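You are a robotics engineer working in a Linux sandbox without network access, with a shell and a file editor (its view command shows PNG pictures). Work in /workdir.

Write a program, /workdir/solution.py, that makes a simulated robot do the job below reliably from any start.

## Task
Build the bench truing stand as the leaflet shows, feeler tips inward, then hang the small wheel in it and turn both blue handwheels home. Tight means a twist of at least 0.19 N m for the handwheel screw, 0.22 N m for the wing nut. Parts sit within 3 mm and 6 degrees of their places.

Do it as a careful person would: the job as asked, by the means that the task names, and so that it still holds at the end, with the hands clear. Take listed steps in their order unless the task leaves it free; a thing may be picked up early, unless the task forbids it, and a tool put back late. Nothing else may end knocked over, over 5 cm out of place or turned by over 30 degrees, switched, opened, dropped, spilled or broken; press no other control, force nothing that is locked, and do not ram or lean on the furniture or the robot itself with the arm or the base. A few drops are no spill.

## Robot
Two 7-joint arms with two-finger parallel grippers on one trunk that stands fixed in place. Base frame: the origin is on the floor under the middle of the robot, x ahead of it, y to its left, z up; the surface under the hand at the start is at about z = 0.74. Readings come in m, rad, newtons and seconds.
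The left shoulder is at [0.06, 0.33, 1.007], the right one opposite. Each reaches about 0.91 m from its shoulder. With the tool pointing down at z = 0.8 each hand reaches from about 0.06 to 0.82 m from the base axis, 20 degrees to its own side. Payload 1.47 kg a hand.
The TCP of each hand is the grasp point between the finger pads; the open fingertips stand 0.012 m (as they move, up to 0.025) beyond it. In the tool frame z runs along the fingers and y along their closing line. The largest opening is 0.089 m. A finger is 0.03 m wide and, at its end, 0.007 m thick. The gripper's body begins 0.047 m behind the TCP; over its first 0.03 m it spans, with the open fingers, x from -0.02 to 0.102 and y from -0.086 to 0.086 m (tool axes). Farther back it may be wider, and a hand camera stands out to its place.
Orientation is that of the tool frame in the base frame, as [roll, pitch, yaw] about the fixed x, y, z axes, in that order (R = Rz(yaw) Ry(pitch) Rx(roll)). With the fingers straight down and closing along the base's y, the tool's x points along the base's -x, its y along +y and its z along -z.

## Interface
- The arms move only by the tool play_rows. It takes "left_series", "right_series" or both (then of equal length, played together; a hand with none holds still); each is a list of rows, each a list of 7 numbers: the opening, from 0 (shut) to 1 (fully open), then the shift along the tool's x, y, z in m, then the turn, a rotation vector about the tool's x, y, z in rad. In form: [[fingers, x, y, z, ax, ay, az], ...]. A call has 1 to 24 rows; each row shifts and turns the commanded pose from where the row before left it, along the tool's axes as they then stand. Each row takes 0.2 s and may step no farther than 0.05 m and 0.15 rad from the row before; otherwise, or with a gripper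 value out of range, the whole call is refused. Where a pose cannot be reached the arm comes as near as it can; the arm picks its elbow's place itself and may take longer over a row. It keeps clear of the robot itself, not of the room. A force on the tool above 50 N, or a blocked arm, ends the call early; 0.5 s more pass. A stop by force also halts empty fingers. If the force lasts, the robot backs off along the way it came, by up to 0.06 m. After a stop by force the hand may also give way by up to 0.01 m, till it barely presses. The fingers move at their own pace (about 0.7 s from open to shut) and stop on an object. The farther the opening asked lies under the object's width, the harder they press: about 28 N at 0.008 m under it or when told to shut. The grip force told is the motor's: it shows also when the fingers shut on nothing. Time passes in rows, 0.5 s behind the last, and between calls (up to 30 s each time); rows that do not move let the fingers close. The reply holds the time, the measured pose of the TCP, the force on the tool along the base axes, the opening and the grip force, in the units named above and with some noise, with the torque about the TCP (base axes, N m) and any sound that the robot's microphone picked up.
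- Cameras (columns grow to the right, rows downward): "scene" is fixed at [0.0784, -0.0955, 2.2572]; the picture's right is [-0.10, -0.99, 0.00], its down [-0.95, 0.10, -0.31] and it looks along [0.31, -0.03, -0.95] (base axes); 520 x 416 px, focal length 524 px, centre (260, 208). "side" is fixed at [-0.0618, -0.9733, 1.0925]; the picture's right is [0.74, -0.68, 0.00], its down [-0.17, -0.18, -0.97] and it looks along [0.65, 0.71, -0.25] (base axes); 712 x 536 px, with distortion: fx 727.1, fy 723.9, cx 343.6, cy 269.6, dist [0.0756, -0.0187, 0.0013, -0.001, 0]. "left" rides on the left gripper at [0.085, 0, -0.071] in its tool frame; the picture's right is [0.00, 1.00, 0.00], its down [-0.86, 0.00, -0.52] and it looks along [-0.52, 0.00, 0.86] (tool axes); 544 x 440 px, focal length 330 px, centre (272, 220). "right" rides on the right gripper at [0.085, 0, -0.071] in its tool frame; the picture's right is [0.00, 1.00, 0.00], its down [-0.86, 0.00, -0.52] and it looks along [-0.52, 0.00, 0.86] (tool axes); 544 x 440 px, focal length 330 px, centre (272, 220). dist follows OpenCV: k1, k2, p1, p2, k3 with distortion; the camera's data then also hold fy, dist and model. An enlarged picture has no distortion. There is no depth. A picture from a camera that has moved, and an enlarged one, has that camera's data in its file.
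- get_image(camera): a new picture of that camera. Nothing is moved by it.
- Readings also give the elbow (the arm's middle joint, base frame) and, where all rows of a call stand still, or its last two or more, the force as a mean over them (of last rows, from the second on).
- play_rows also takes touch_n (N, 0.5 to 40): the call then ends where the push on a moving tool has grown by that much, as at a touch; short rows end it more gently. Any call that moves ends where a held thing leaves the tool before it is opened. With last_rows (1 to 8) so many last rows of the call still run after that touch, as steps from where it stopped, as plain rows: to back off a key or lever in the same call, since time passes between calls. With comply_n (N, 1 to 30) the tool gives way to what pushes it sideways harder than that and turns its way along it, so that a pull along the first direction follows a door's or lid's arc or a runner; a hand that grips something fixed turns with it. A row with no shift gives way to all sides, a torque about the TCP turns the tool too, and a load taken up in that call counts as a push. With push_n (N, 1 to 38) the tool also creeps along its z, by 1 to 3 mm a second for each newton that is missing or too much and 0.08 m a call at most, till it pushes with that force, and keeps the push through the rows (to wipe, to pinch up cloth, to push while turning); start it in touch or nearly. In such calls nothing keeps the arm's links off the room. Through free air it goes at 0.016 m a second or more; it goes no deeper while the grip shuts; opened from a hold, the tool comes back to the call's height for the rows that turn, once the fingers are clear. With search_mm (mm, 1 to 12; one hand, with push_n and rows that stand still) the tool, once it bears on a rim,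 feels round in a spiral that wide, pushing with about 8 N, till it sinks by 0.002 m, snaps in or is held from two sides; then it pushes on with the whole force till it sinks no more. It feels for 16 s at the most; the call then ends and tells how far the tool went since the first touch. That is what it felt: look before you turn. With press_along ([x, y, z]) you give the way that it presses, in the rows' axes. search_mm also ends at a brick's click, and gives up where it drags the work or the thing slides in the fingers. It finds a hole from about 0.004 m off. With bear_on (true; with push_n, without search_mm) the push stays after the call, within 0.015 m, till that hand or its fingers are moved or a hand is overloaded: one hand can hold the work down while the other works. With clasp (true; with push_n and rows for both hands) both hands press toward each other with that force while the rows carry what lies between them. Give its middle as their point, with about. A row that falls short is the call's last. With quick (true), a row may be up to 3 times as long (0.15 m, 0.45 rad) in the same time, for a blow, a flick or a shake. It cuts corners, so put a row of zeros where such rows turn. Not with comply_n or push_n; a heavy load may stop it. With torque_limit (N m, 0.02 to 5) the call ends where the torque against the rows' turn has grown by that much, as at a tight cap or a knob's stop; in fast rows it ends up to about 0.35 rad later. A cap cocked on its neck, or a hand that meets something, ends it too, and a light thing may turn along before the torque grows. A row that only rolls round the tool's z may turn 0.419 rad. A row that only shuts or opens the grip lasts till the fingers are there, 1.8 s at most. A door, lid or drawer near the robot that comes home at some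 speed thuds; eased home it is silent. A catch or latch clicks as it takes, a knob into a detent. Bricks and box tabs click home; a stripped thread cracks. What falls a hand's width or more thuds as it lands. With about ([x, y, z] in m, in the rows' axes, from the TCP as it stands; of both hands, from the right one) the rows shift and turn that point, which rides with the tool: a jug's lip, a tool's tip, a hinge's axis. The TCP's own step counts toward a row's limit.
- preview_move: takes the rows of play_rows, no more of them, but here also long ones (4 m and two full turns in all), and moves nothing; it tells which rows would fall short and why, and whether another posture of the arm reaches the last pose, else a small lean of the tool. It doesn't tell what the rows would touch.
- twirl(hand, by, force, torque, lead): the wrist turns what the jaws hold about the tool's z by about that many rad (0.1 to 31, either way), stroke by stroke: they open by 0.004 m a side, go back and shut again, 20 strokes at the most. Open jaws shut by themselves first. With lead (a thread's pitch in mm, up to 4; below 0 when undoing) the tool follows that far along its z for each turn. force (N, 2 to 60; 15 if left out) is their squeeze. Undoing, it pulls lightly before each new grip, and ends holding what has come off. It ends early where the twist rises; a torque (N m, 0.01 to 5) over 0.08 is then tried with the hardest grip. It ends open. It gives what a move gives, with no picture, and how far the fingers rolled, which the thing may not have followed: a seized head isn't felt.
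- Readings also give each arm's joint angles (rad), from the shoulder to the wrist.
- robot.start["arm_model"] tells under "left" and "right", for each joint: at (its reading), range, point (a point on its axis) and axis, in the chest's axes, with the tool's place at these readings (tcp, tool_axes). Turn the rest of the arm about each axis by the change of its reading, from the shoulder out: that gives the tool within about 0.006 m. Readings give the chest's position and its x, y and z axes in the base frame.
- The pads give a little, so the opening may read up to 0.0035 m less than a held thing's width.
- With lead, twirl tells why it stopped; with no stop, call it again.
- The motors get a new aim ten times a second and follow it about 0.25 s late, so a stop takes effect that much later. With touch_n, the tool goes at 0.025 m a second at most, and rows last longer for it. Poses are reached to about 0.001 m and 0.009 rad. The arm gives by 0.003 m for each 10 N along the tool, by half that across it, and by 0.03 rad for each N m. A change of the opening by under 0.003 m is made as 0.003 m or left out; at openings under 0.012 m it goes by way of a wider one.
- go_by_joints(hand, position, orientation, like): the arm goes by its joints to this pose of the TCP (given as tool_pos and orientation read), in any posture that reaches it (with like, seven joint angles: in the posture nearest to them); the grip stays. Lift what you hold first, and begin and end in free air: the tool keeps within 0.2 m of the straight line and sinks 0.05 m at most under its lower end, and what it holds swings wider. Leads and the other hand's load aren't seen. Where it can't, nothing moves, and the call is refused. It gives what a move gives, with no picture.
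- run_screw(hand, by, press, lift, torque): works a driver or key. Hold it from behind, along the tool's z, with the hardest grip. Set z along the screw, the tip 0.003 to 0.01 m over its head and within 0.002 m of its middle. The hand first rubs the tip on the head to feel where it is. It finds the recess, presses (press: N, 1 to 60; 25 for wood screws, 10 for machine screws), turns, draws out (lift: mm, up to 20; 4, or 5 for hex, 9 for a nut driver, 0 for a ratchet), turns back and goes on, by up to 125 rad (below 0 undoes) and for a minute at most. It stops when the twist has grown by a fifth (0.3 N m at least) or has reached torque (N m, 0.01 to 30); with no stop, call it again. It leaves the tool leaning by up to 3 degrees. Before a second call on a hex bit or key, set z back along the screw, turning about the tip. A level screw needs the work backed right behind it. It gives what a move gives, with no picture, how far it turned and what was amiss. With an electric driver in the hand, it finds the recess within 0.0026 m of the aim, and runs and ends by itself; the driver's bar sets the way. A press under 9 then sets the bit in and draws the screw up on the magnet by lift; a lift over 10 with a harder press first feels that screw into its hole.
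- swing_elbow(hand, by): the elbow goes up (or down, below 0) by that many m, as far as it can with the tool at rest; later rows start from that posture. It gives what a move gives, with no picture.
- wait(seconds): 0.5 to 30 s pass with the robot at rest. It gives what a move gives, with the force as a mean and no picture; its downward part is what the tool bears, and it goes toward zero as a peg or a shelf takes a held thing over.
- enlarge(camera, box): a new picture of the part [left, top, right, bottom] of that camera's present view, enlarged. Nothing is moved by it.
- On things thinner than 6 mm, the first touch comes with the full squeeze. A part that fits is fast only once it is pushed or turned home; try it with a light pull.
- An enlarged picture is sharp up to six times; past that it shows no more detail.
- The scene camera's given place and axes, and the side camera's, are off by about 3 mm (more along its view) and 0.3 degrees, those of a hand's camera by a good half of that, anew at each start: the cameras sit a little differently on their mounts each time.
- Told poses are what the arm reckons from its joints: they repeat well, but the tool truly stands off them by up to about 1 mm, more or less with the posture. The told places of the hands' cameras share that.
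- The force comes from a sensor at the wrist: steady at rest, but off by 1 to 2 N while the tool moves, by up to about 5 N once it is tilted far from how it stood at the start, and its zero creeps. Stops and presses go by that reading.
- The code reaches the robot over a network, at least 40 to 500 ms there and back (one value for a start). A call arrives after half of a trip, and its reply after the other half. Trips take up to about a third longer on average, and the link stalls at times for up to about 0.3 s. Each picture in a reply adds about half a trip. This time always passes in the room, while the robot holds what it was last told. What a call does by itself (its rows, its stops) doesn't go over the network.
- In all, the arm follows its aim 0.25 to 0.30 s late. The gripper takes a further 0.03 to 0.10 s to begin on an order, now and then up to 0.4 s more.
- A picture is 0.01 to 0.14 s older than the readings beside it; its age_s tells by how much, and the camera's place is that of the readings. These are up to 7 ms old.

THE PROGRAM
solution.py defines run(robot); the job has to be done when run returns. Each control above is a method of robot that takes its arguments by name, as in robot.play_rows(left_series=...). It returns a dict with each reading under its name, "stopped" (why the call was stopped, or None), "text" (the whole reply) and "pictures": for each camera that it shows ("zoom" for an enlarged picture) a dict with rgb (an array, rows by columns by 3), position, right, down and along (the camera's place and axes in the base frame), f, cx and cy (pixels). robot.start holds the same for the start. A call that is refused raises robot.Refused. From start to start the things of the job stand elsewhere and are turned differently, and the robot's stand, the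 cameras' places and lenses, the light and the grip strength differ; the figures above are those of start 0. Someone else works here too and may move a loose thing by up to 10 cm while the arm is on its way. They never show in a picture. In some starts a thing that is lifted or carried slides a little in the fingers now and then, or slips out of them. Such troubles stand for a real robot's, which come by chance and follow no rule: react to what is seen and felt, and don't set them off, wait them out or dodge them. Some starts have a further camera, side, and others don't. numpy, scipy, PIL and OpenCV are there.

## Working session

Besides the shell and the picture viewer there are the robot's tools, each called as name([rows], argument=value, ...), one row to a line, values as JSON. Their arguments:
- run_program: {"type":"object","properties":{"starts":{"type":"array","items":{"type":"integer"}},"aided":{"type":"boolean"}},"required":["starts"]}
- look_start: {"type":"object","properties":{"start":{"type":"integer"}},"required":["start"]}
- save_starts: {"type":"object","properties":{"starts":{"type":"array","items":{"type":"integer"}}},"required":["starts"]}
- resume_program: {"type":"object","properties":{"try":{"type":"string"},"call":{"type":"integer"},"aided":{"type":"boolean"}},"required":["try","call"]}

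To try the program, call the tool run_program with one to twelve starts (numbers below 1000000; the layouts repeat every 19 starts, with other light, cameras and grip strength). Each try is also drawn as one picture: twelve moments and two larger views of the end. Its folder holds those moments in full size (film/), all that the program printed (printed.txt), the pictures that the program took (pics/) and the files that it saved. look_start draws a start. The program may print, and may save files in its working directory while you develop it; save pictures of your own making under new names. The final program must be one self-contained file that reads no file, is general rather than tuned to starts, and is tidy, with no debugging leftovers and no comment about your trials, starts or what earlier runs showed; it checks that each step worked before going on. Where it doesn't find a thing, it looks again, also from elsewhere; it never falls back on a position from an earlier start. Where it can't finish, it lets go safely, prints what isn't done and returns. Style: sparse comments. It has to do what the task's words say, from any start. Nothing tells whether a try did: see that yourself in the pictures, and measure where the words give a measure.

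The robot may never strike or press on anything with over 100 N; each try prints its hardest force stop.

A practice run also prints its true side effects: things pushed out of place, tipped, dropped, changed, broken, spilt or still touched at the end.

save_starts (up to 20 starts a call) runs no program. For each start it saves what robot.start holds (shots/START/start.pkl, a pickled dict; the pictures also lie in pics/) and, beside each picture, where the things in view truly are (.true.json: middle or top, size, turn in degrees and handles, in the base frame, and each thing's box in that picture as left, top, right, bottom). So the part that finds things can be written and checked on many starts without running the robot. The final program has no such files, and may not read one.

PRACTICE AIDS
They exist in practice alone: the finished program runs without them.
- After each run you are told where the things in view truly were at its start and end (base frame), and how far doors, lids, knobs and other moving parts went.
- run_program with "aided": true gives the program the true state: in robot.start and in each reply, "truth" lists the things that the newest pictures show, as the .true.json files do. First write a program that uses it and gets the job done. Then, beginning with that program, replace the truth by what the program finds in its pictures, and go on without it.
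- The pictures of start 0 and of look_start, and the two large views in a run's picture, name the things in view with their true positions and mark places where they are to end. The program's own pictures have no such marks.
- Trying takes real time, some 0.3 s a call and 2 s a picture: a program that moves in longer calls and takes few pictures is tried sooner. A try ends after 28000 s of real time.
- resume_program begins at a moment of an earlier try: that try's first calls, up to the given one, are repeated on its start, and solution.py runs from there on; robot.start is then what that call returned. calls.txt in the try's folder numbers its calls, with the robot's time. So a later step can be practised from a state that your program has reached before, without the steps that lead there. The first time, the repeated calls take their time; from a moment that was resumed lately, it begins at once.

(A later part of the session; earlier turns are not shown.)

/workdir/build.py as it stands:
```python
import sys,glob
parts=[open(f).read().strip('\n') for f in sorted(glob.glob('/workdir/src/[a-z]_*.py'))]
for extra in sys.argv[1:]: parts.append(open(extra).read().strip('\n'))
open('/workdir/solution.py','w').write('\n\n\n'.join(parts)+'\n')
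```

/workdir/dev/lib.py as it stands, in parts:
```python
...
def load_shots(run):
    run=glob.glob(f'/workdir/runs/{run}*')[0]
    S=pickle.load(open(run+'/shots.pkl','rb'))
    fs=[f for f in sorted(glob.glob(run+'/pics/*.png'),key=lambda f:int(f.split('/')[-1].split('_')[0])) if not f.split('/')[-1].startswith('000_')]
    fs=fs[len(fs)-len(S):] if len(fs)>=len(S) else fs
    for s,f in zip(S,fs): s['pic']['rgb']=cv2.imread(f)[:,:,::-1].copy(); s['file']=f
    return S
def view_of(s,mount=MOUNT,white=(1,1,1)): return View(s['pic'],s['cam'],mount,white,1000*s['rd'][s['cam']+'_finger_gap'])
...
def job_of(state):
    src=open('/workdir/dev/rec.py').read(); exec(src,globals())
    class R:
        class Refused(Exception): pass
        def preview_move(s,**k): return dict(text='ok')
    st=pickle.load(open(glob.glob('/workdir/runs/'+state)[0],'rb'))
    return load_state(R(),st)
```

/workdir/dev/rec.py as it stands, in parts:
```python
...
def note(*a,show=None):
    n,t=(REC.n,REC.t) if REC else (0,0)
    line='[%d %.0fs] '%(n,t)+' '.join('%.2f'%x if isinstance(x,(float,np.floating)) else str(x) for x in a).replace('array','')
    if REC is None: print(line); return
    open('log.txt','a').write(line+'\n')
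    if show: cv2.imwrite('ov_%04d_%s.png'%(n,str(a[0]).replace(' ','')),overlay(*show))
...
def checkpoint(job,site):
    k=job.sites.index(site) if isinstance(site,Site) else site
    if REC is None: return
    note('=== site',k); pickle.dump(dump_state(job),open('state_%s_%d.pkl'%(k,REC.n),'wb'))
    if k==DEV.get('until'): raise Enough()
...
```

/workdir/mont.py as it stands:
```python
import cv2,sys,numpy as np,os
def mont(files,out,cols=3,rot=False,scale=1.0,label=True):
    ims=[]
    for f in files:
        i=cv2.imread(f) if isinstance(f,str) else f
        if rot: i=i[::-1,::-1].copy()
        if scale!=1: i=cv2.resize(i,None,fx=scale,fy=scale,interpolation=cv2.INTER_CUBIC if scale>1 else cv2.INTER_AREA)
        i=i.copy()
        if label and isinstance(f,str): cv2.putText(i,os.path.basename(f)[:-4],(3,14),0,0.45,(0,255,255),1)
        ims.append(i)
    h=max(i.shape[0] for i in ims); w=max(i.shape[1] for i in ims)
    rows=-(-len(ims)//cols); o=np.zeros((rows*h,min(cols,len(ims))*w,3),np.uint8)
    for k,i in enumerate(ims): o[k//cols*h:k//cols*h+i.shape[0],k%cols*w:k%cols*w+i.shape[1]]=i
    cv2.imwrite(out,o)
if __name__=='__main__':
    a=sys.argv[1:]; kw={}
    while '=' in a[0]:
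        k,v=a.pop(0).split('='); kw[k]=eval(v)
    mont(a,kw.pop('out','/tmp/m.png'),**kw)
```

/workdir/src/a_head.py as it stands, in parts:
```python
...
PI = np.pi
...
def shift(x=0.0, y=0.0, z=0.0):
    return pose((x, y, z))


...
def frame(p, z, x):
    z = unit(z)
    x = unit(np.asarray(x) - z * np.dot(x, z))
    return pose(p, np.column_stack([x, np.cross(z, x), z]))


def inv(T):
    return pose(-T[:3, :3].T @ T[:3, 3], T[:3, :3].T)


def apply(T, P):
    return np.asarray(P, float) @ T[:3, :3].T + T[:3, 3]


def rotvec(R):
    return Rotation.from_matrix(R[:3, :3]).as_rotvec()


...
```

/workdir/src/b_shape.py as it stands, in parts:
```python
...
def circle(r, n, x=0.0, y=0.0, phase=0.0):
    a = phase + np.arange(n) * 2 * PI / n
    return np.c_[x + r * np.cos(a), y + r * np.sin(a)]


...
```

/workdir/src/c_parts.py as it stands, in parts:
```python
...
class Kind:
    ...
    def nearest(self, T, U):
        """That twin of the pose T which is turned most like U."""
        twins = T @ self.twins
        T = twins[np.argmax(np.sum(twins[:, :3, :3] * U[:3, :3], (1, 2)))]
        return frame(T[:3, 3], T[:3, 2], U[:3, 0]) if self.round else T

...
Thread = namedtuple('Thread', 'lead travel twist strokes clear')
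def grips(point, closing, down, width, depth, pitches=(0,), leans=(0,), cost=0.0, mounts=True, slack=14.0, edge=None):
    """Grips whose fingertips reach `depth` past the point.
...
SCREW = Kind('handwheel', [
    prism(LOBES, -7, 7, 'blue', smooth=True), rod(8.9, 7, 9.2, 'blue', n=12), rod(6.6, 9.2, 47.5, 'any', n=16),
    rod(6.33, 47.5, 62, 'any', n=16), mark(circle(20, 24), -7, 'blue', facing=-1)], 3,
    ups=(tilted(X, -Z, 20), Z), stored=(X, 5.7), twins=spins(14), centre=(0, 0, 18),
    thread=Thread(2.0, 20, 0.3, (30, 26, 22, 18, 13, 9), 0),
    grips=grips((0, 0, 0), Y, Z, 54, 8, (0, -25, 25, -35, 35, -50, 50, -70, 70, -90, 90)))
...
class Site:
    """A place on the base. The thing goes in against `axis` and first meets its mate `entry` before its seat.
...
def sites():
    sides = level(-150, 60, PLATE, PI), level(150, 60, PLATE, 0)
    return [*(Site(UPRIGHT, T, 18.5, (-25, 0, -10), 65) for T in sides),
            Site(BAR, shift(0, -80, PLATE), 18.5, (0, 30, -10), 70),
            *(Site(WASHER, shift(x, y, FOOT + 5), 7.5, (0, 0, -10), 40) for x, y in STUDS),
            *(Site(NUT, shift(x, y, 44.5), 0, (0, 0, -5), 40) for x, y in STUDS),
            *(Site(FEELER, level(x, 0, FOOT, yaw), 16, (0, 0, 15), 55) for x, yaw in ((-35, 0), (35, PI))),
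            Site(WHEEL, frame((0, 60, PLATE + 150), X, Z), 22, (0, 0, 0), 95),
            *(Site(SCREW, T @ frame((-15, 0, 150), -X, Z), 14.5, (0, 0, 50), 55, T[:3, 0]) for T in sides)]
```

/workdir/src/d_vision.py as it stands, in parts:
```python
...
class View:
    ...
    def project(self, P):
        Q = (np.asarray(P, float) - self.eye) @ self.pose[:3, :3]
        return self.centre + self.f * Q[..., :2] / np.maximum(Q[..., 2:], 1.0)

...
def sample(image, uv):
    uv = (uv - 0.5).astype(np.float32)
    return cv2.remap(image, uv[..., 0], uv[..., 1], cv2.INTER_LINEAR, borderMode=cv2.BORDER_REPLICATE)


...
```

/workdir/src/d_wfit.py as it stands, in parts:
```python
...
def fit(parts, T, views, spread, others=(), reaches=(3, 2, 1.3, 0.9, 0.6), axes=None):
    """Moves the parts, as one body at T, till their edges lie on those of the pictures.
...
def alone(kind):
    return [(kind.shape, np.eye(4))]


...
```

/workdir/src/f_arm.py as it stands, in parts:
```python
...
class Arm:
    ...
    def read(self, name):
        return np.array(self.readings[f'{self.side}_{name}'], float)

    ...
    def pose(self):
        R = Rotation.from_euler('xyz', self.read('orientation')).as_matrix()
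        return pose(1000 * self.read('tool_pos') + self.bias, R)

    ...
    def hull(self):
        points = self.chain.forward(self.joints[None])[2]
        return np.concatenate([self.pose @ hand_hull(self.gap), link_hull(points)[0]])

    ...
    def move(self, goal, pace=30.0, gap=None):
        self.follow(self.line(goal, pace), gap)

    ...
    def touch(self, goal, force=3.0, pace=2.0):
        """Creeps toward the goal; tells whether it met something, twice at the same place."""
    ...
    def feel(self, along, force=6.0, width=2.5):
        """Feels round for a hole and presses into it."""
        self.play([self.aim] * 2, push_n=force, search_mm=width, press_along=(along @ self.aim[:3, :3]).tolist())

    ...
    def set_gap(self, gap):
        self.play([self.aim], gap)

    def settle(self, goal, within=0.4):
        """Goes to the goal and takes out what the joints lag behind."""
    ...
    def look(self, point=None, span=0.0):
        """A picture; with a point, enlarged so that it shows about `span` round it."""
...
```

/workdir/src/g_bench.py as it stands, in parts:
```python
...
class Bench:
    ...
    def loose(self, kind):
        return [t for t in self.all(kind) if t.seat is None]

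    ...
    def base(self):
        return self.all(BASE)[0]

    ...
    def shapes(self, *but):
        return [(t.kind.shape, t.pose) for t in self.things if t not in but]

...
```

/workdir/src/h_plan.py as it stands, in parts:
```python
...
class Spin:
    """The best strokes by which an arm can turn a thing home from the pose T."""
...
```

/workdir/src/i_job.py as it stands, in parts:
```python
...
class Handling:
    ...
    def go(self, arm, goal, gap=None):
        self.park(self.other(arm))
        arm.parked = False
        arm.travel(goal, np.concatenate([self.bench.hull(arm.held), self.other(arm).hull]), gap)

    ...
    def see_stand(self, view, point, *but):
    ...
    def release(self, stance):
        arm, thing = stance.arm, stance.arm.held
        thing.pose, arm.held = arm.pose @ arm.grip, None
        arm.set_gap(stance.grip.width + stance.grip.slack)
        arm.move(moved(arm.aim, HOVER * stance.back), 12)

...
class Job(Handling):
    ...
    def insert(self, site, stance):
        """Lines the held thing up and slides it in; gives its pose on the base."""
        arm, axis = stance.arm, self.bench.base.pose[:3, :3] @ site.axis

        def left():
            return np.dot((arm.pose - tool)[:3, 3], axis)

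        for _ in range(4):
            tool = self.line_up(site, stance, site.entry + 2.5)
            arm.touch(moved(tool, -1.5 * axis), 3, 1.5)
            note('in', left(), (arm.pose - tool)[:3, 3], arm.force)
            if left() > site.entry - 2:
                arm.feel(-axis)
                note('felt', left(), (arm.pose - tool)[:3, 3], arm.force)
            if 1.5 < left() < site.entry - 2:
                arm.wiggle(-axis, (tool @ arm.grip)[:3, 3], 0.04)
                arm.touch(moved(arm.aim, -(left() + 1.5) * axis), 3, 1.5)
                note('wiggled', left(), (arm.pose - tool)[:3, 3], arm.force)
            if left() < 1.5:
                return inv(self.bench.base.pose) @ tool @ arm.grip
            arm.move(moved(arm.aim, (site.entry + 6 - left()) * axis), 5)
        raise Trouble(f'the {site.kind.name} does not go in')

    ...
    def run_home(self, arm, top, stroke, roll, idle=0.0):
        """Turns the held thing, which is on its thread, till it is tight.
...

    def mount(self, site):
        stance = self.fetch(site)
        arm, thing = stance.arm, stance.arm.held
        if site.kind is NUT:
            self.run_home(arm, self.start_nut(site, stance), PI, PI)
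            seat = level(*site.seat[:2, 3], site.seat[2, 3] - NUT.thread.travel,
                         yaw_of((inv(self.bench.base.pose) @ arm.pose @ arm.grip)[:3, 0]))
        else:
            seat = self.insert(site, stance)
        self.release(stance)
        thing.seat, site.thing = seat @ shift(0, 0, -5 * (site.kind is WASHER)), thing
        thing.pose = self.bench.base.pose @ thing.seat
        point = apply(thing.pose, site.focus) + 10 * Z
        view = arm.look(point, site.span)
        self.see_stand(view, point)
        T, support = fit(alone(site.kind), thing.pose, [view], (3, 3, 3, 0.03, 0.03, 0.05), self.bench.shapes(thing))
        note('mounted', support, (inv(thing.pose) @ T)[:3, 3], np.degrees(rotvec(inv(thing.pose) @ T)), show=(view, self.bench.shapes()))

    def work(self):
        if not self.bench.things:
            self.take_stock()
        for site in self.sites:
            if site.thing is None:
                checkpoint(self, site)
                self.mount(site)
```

View /workdir/runs/022_start11/film/11_1168s.png

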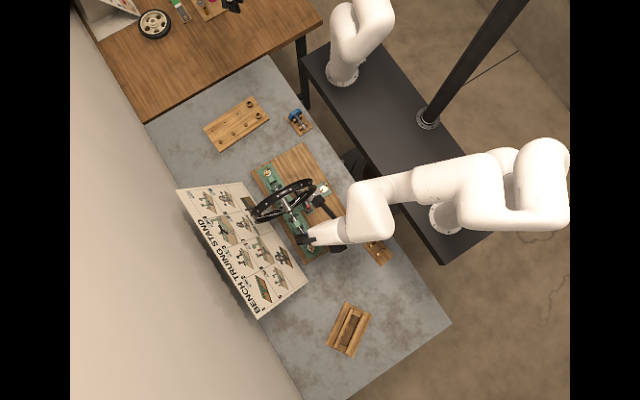

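```bash
cd /workdir; python3 - <<'EOF'
import re
p='src/c_parts.py'; s=open(p).read()
s=s.replace("thread=Thread(2.0, 20, 0.3, (30, 26, 22, 18, 13, 9), 0)","thread=Thread(2.0, 7, 0.3, (30, 26, 22, 18, 13, 9), 0)")
s=s.replace("*(Site(SCREW, T @ frame((-15, 0, 150), -X, Z), 14.5, (0, 0, 50), 55, T[:3, 0]) for T in sides)]","*(Site(SCREW, T @ frame((-28.3, 0, 150), -X, Z), 28, (0, 0, 50), 55, T[:3, 0]) for T in sides)]")
open(p,'w').write(s)
p='src/i_job.py'; s=open(p).read()
s=s.replace('''    def mount(self, site):
''','''    def turn_screw(self, site):
        """Takes the handwheel from behind, starts it on its thread and turns it home."""
        thing, bench, grip = site.thing, self.bench, SCREW.grips[0]
        spin = min((Spin(arm, SCREW, bench.base.pose @ site.seat, bench.hull(thing)) for arm in self.arms),
                   key=lambda s: s.least)
        arm, stance = spin.arm, spin.stance()
        note('spin', arm.side, spin.least, spin.stroke)
        self.go(arm, stance.hover, grip.width + grip.slack)
        view = arm.look(thing.middle, 70)
        self.see_stand(view, thing.middle)
        T, support = fit(alone(SCREW), thing.pose, [view], (2, 2, 2, 0.03, 0.03, 0.3), bench.shapes(thing), axes=thing.pose)
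        note('screw', support, (inv(thing.pose) @ T)[:3, 3], np.degrees(rotvec(inv(thing.pose) @ T)), show=(view, bench.shapes(thing) + [(SCREW.shape, T)]))
        top = SCREW.nearest(bench.base.pose @ site.seat, stance.tool @ inv(grip.pose)) @ grip.pose
        arm.move(top @ shift(z=-12), 12)
        arm.settle(arm.aim)
        arm.touch(top, 4)
        arm.settle(top)
        idle = arm.twist
        arm.set_gap(grip.width - 14)
        arm.held, arm.grip = thing, inv(arm.pose) @ thing.pose
        note('gripped', arm.gap, (inv(top) @ arm.pose)[:3, 3], arm.force @ top[:3, :3], arm.twist - idle, arm.joints)
        roll, _ = arm.roll(min(spin.stroke, PI), 0.2, push_n=4, torque_limit=0.15)
        note('started', roll, (inv(top) @ arm.pose)[:3, 3], arm.force @ top[:3, :3], arm.twist - idle, arm.joints)
        self.run_home(arm, top, spin.stroke, roll, idle)
        self.release(stance)
        thing.seat = inv(bench.base.pose) @ thing.pose

    def mount(self, site):
''')
s=s.replace('''                self.mount(site)''','''                self.mount(site)
                if site.kind is SCREW:
                    checkpoint(self, 'turn')
                    self.turn_screw(site)''')
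s=s.replace("arm.feel(-axis)\n","arm.feel(-axis, 5, 4)\n")
open(p,'w').write(s)
EOF
cat > dev/x3.py <<'EOF'
for s in job.sites:
    if s.kind is SCREW:
        k=job.sites.index(s); n=sites()[k]; s.seat,s.entry=n.seat,n.entry
job.work()
EOF
echo '{"state":"021_start11/state_12_582.pkl"}' > dev/conf.json; python3 build.py dev/rec.py; ls runs/021_start11; grep -n "" runs/021_start11/calls.txt | sed -n '575,586p' | cut -c1-150
```

```text
calls.txt
film
film.png
log.txt
ov_0538_relocate.png
ov_0555_aim.png
ov_0569_aim.png
ov_0582_mounted.png
ov_0591_relocate.png
ov_0605_aim.png
pics
printed.txt
shots.pkl
solution.py
state_12_582.pkl
state_screwover_609.pkl
575:575 1101.5 s play_rows
576:576 1102.7 s play_rows
577:577 1106.6 s play_rows
578:578 1108.1 s play_rows
579:579 1109.5 s play_rows
580:580 1110.6 s play_rows
581:581 1112.3 s play_rows
582:582 1112.5 s enlarge
583:583 1114.1 s swing_elbow
584:584 1115.1 s preview_move
585:585 1118.6 s play_rows
586:586 1120.0 s play_rows
```

resume_program(try="021_start11", call=582)

```text
start 11: the program ran to its end; ended at 1245 s after 75 calls; force stops 0; side effects: none; picture: runs/023_start11/film.png
truly, at the start (base frame, m): stand base middle [0.449, 0.017, 0.762], turned -92.0 degrees; stand upright middle [0.549, -0.217, 0.823], turned -4.0 degrees; stand upright middle [0.5, 0.27, 0.823], turned 21.0 degrees; stud washer middle [0.586, -0.332, 0.759], turned -86.0 degrees; stud washer middle [0.531, -0.336, 0.759], turned -86.0 degrees; stud washer middle [0.476, -0.339, 0.759], turned -86.0 degrees; gauge bar middle [0.318, -0.402, 0.751], turned -1.0 degrees; rim feeler middle [0.416, -0.399, 0.785], turned 4.0 degrees; rim feeler middle [0.412, -0.343, 0.785], turned 4.0 degrees; small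 spoked wheel middle [0.555, 0.456, 0.858], turned -148.0 degrees; wing nut middle [0.528, -0.471, 0.748], turned -157.0 degrees; wing nut middle [0.443, -0.225, 0.748], turned 179.0 degrees; wing nut middle [0.651, -0.252, 0.748], turned -116.0 degrees; handwheel screw middle [0.307, -0.238, 0.773], turned -169.0 degrees; handwheel screw middle [0.327, 0.291, 0.773], turned 14.0 degrees; wing nut board middle [0.503, -0.365, 0.754], turned -86.0 degrees
truly, at the end (base frame, m): stand base middle [0.45, 0.017, 0.762], turned -92.0 degrees; stand upright middle [0.506, -0.094, 0.849], turned 89.0 degrees; stand upright middle [0.514, 0.124, 0.849], turned -100.0 degrees; stud washer middle [0.37, 0.02, 0.773], turned -43.0 degrees; stud washer middle [0.515, 0.164, 0.773], turned -63.0 degrees; stud washer middle [0.504, -0.135, 0.773], turned -31.0 degrees; gauge bar middle [0.408, 0.019, 0.777], turned -93.0 degrees; rim feeler middle [0.449, -0.025, 0.807], turned 87.0 degrees; rim feeler middle [0.451, 0.045, 0.807], turned 88.0 degrees; small spoked wheel middle [0.51, 0.014, 0.916], turned 178.0 degrees; wing nut middle [0.37, 0.02, 0.785], turned -163.0 degrees; wing nut middle [0.516, 0.165, 0.785], turned 78.0 degrees; wing nut middle [0.504, -0.135, 0.785], turned -146.0 degrees; handwheel screw middle [0.307, -0.238, 0.773], turned -169.0 degrees; handwheel screw middle [0.513, 0.103, 0.916], turned -2.0 degrees; screw cradle middle [0.306, -0.245, 0.758], turned -87.0 degrees
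FAILED <run_path>.Trouble: the handwheel is lost
```

```bash
cd /workdir; ./lg 023 200; ./mm 3 0.8 '023*/ov_*'
```

```text
[582 0s] resumed 1112.50 1112.50
[582 0s] === site 12
[582 0s] plan handwheel left 14 True
[583 1114s] elbow [-1.22 -1.19  1.12  1.8   1.1   1.52  3.07]
[583 1114s] unwind [-1.22 -1.19  1.12  1.8   1.1   1.52  3.07]
[591 1129s] relocate handwheel 0.46 [ 0.01  0.42 -0.55] [-3.61 -0.   -0.  ]
[598 1138s] gripped handwheel 53.70 20.5 [ 0.45  0.2  -0.06] [ 1.4  0.3 -0.4]
[603 1144s] held 0.52 [ 0.8  -0.13  0.06] [-0.05 -0.21  0.13]
[603 1144s] stand 0.56 [-0.11  0.08 -0.83] [-0.04  0.02  0.32]
[603 1144s] aim [-0.53  2.65  1.03]
[612 1156s] in 12.82 [ 0.46 12.81 -0.14] [ 0.2 -0.6 -1.3]
[615 1162s] wiggled -0.32 [-0.74 -0.29 -0.24] [-4.7  3.2 -1.1]
[618 1166s] stand 0.50 [ 0.1  -0.07 -0.76] [-0.01  0.07 -0.01]
[618 1166s] mounted 0.40 [-0.95 -0.24  0.1 ] [-0.34  0.25 -1.08]
[618 1166s] === site turn
[618 1166s] spin left 0.77 3.84
[618 1166s] unwind [ 0.16  0.01  0.06  2.05  0.39  1.06 -1.58]
[626 1184s] stand 0.44 [-0.08 -1.53 -0.24] [ 0.02 -0.01 -0.27]
[626 1184s] screw 0.09 [-0.08 -0.14  0.5 ] [ 1.97 -0.07 -7.91]
[633 1193s] gripped 54.40 [-0.31  0.84 -1.63] [-2.35  0.72 -1.6 ] 0.01 [-0.38  0.53  0.25  2.09  1.33  1.57  1.95]
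[634 1197s] started 3.13 [ 2.14  0.62 -0.42] [ 4.78 -0.53 -4.71] 0.03 [-0.49  0.54  0.38  2.1   1.29  1.51 -1.18]
[635 1198s] stroke 3.84 7.42 [-0.29  0.76  0.16] [ 2.74 -0.07 -2.59] 0.035 54.10 False
[638 1206s] stroke 3.84 7.20 [-1.78 -1.14 -0.52] [-2.39 -2.63  0.02] 0.058 54.70 False
[641 1214s] stroke 3.84 5.98 [ 0.05 -0.01  0.69] [ 0.63 -0.92  0.53] 0.046 54.40 False
[644 1222s] stroke 3.83 4.76 [ 0.27  0.14 -0.23] [ 0.75 -0.94 -0.06] 0.002 54.40 False
[647 1230s]   reply play_rows stopped in row 10 (left hand): the torque grew by the amount asked  
[647 1230s] stroke 3.28 3.53 [-0.73 -0.05 -0.  ] [-1.07  0.29 -0.04] -0.234 54.40 True
[648 1231s] stroke 3.32 2.49 [-0.73 -0.05 -0.01] [-1.31  0.03 -0.05] 0.250 54.40 False
[649 1232s] stroke 3.35 2.48 [-0.65 -0.16 -0.02] [-0.62  0.01  0.28] 0.274 54.40 False
[650 1233s] stroke 3.38 2.47 [-0.66 -0.16  0.07] [-0.92 -0.04 -0.04] 0.323 54.40 False
[652 1236s] === site 13
[652 1236s] plan handwheel left 19 True
[657 1245s] relocate handwheel 0.12 [ 0.01 -0.25  0.69] [-0.33 -0.02 -0.01]
[657 1245s] Traceback (most recent call last):
  File "solution.py", line 1845, in run
  File "solution.py", line 1776, in work
  File "solution.py", line 1753, in mount
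  File "solution.py", line 1624, in fetch
  File "solution.py", line 1520, in pick
  File "solution.py", line 1513, in seek
<run_path>.Trouble: the handwheel is lost
['ov_0591_relocate.png', 'ov_0603_aim.png', 'ov_0618_mounted.png', 'ov_0626_screw.png', 'ov_0657_relocate.png']
```

View /tmp/m.png

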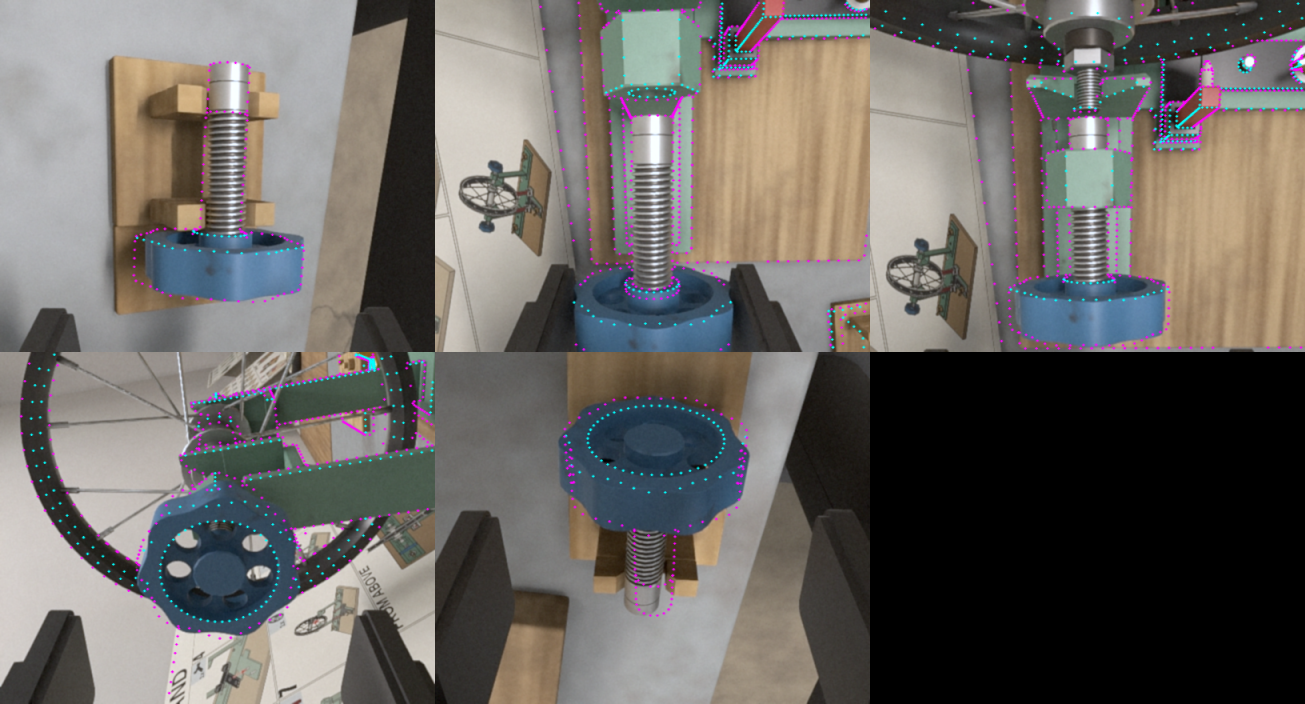

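```bash
cd /workdir; cat > /tmp/a.py <<'EOF'
exec(open('/workdir/dev/lib.py').read())
job=job_of('023*/state_13_*'); S=load_shots('023'); print([(s['n'],s['cam']) for s in S])
arm=job.arms[0]
ims=[]
for n,T in ((626,job.bench.base.pose@job.sites[12].seat),(657,job.bench.loose(SCREW)[0].pose)):
    s=[s for s in S if s['n']==n][0]; v=view_of(s,arm.mount,arm.white)
    g=np.arange(-40,40,0.125); P=np.dstack([*np.meshgrid(g,g),np.full((len(g),len(g)),-7.)])
    im=sample(v.image,v.project(apply(T,P)))
    im=(255*np.clip(im/160,0,1)**0.7).astype(np.uint8)[:,:,::-1].copy()
    for r in (10,20,25,28): cv2.circle(im,(320,320),int(r*8),(0,255,255),1)
    ims.append(im)
mont(ims,'/tmp/m.png',cols=2,scale=1)
EOF
python3 /tmp/a.py
```

```text
[(591, 'left'), (603, 'left'), (618, 'left'), (626, 'left'), (657, 'left')]
```

View /tmp/m.png

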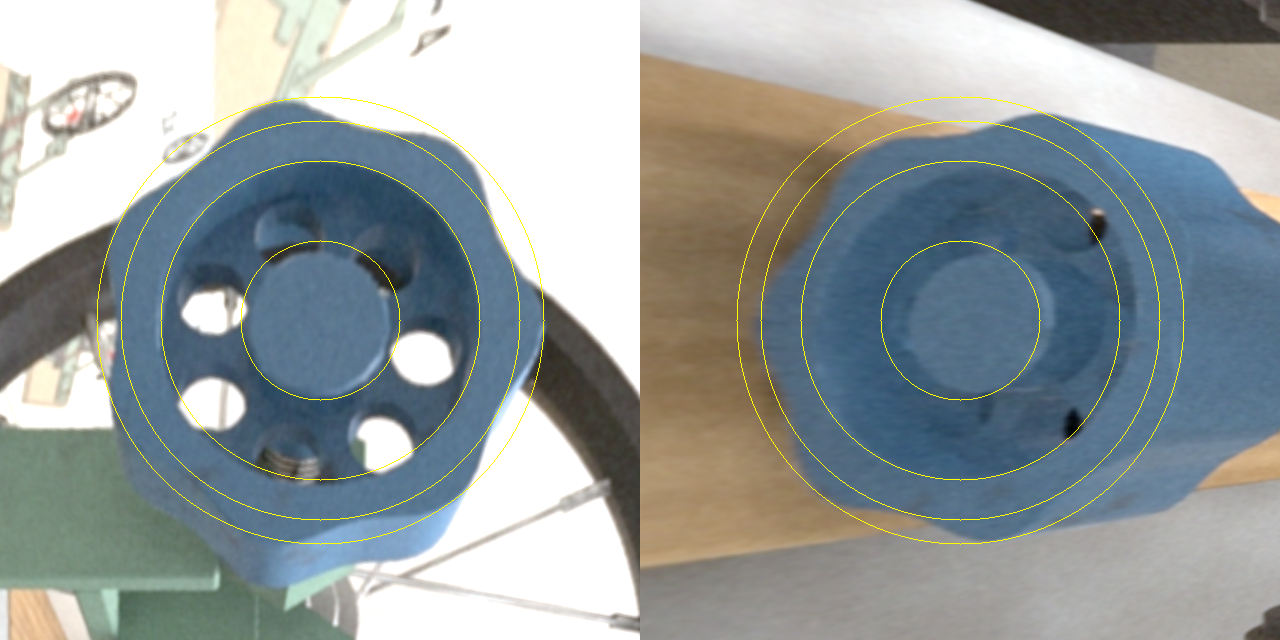

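```bash
cd /workdir; cat runs/0{10,11,17,18,20,21}_start11/log.txt | grep -E "=== site|mounted|held|relocate|gripped| stand " | sed -E 's/^\[[0-9]+ [0-9]+s\] //' | awk '{ if ($1=="===") printf("\nS%s: ",$3); else if ($1=="relocate"||$1=="gripped") {for(i=2;i<=NF;i++) if ($i ~ /^[0-9]/) {printf("%s %s, ",substr($1,1,3),$i); break}} else printf("%s %s, ",$1,$2)}' | cut -c1-260; cat dev/t_plan.py; cat show_truth.py | head -30
```

```text
S2: rel 0.75, gri 27.90, held 0.63, stand 0.54, reply play_rows, stand 0.55, mounted 0.61, 
S3: rel 0.71, gri 23.50, held 0.58, stand 0.37, stand 0.54, mounted 0.72, 
S4: arm.travel(goal, np.concatenate([self.bench.hull(arm.held),, 
S4: rel 0.73, gri 24.10, held 0.40, stand 0.28, reply play_rows, stand 0.38, mounted 0.57, 
S5: rel 0.70, gri 23.50, held 0.59, stand 0.64, stand 0.72, mounted 0.66, 
S6: rel 0.56, gri 40.10, held 0.67, rel 0.70, arm.travel(goal, np.concatenate([self.bench.hull(arm.held),, 
Stight: 
S7: rel 0.57, gri 40.10, held 0.70, rel 0.20, rel 0.55, gri 4.10, held 0.23, stand 0.42, stand 0.50, mounted 0.58, 
S8: arm.travel(arm.berth, np.concatenate([self.bench.hull(arm.held),, 
S8: rel 0.75, gri 40.10, held 0.75, rel 0.62, rel 0.59, gri 4.10, held 0.34, stand 0.62, stand 0.58, mounted 0.49, 
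S9: rel 0.34, rel 0.54, gri 9.90, held 0.49, stand 0.55, stand 0.65, mounted 0.63, 
S10: rel 0.28, rel 0.59, gri 9.90, held 0.63, stand 0.52, reply play_rows, stand 0.68, mounted 0.78, 
S11: rel 0.66, gri 25.80, held 0.23, stand 0.46, held 0.26, stand 0.52, held 0.22, stand 0.54, held 0.19, stand 0.54, rel 0.54, gri 25.50, held 0.52, stand 0.41, held 0.53, stand 0.42, stand 0.45, mounted 0.61, 
S12: rel 0.46, gri 54.10, held 0.53, stand 0.56, 
Sscrewover: 
exec(open('/workdir/dev/lib.py').read())
K={k.name:k for k in (BASE,LEAFLET,TRAY,UPRIGHT,BAR,WASHER,NUT,FEELER,SCREW,WHEEL,CRADLE,CHOCK)}
class Rb: pass
for run in sys.argv[1:]:
    d=pickle.load(open(f'/workdir/shots/{run.split("start")[1]}/start.pkl','rb')); rb=Rb(); rb.start=d
    arms=[Arm(rb,h,d) for h in('left','right')]
    B=Bench(); B.things=[Thing(K[n],T) for n,T in pickle.load(open('/tmp/stock_%s.pkl'%run,'rb'))]
    out=[]; t0=time.time()
    for site in sites()[:9]:
        goal=B.base.pose@site.seat; kind=site.kind
        if not B.loose(kind): out.append('none'); continue
        th=min(B.loose(kind),key=lambda t:norm(t.middle-goal[:3,3])); o=kind.name[:3]+':'
        goals=[goal@T for T in spins(12)[:6]] if kind is NUT else [goal]
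        E=[Options(a,kind,goals,B.hull(th),(site.entry+10)*(B.base.pose[:3,:3]@site.axis),[g.mounts for g in kind.grips]) for a in arms]
        ends=np.array([e.cost.min(0) for e in E])+np.where([g.mounts for g in kind.grips],0,np.inf)
        for _ in range(4):
            try: take,put,place=plan(arms,B,th,ends)
            except Trouble as e: o+='FAIL(%.1f)'%ends.min(); break
            g=kind.grips.index(take.grip); o+=take.arm.side[0].upper()+str(g)
            if put is None: o+='(%.0f)'%ends[arms.index(take.arm),g]; break
            th.pose=place
        th.pose=goal@(shift(0,0,-12) if kind is NUT else shift(0,0,-6) if kind is WASHER else np.eye(4)); th.seat=site.seat; out.append(o)
    print(run[9:],'%.0fs'%(time.time()-t0),' '.join(out))
import json,glob,sys,pickle
def truth(s):
    seen={}
    for f in sorted(glob.glob(f'/workdir/shots/{s}/pics/*.true.json')):
        for t in json.load(open(f))['things']:
            seen[(t['name'],tuple(t.get('centre',t.get('top',[]))))]=t
    return [seen[k] for k in sorted(seen)]
if __name__=='__main__':
  for s in sys.argv[1:]:
    d=pickle.load(open(f'shots/{s}/start.pkl','rb'))
    print('=== start',s, d['left_tool_pos'][:3],d['right_tool_pos'], 'side' in d['pictures'])
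    o={}
    for t in truth(s):
        o.setdefault(t['name'],[]).append('(%d %d %d)'%(t['centre'][0]*1000,t['centre'][1]*1000,t['yaw']))
    print('; '.join(k.split()[-1]+''.join(v) for k,v in o.items() if k not in('stud washer',)))
```

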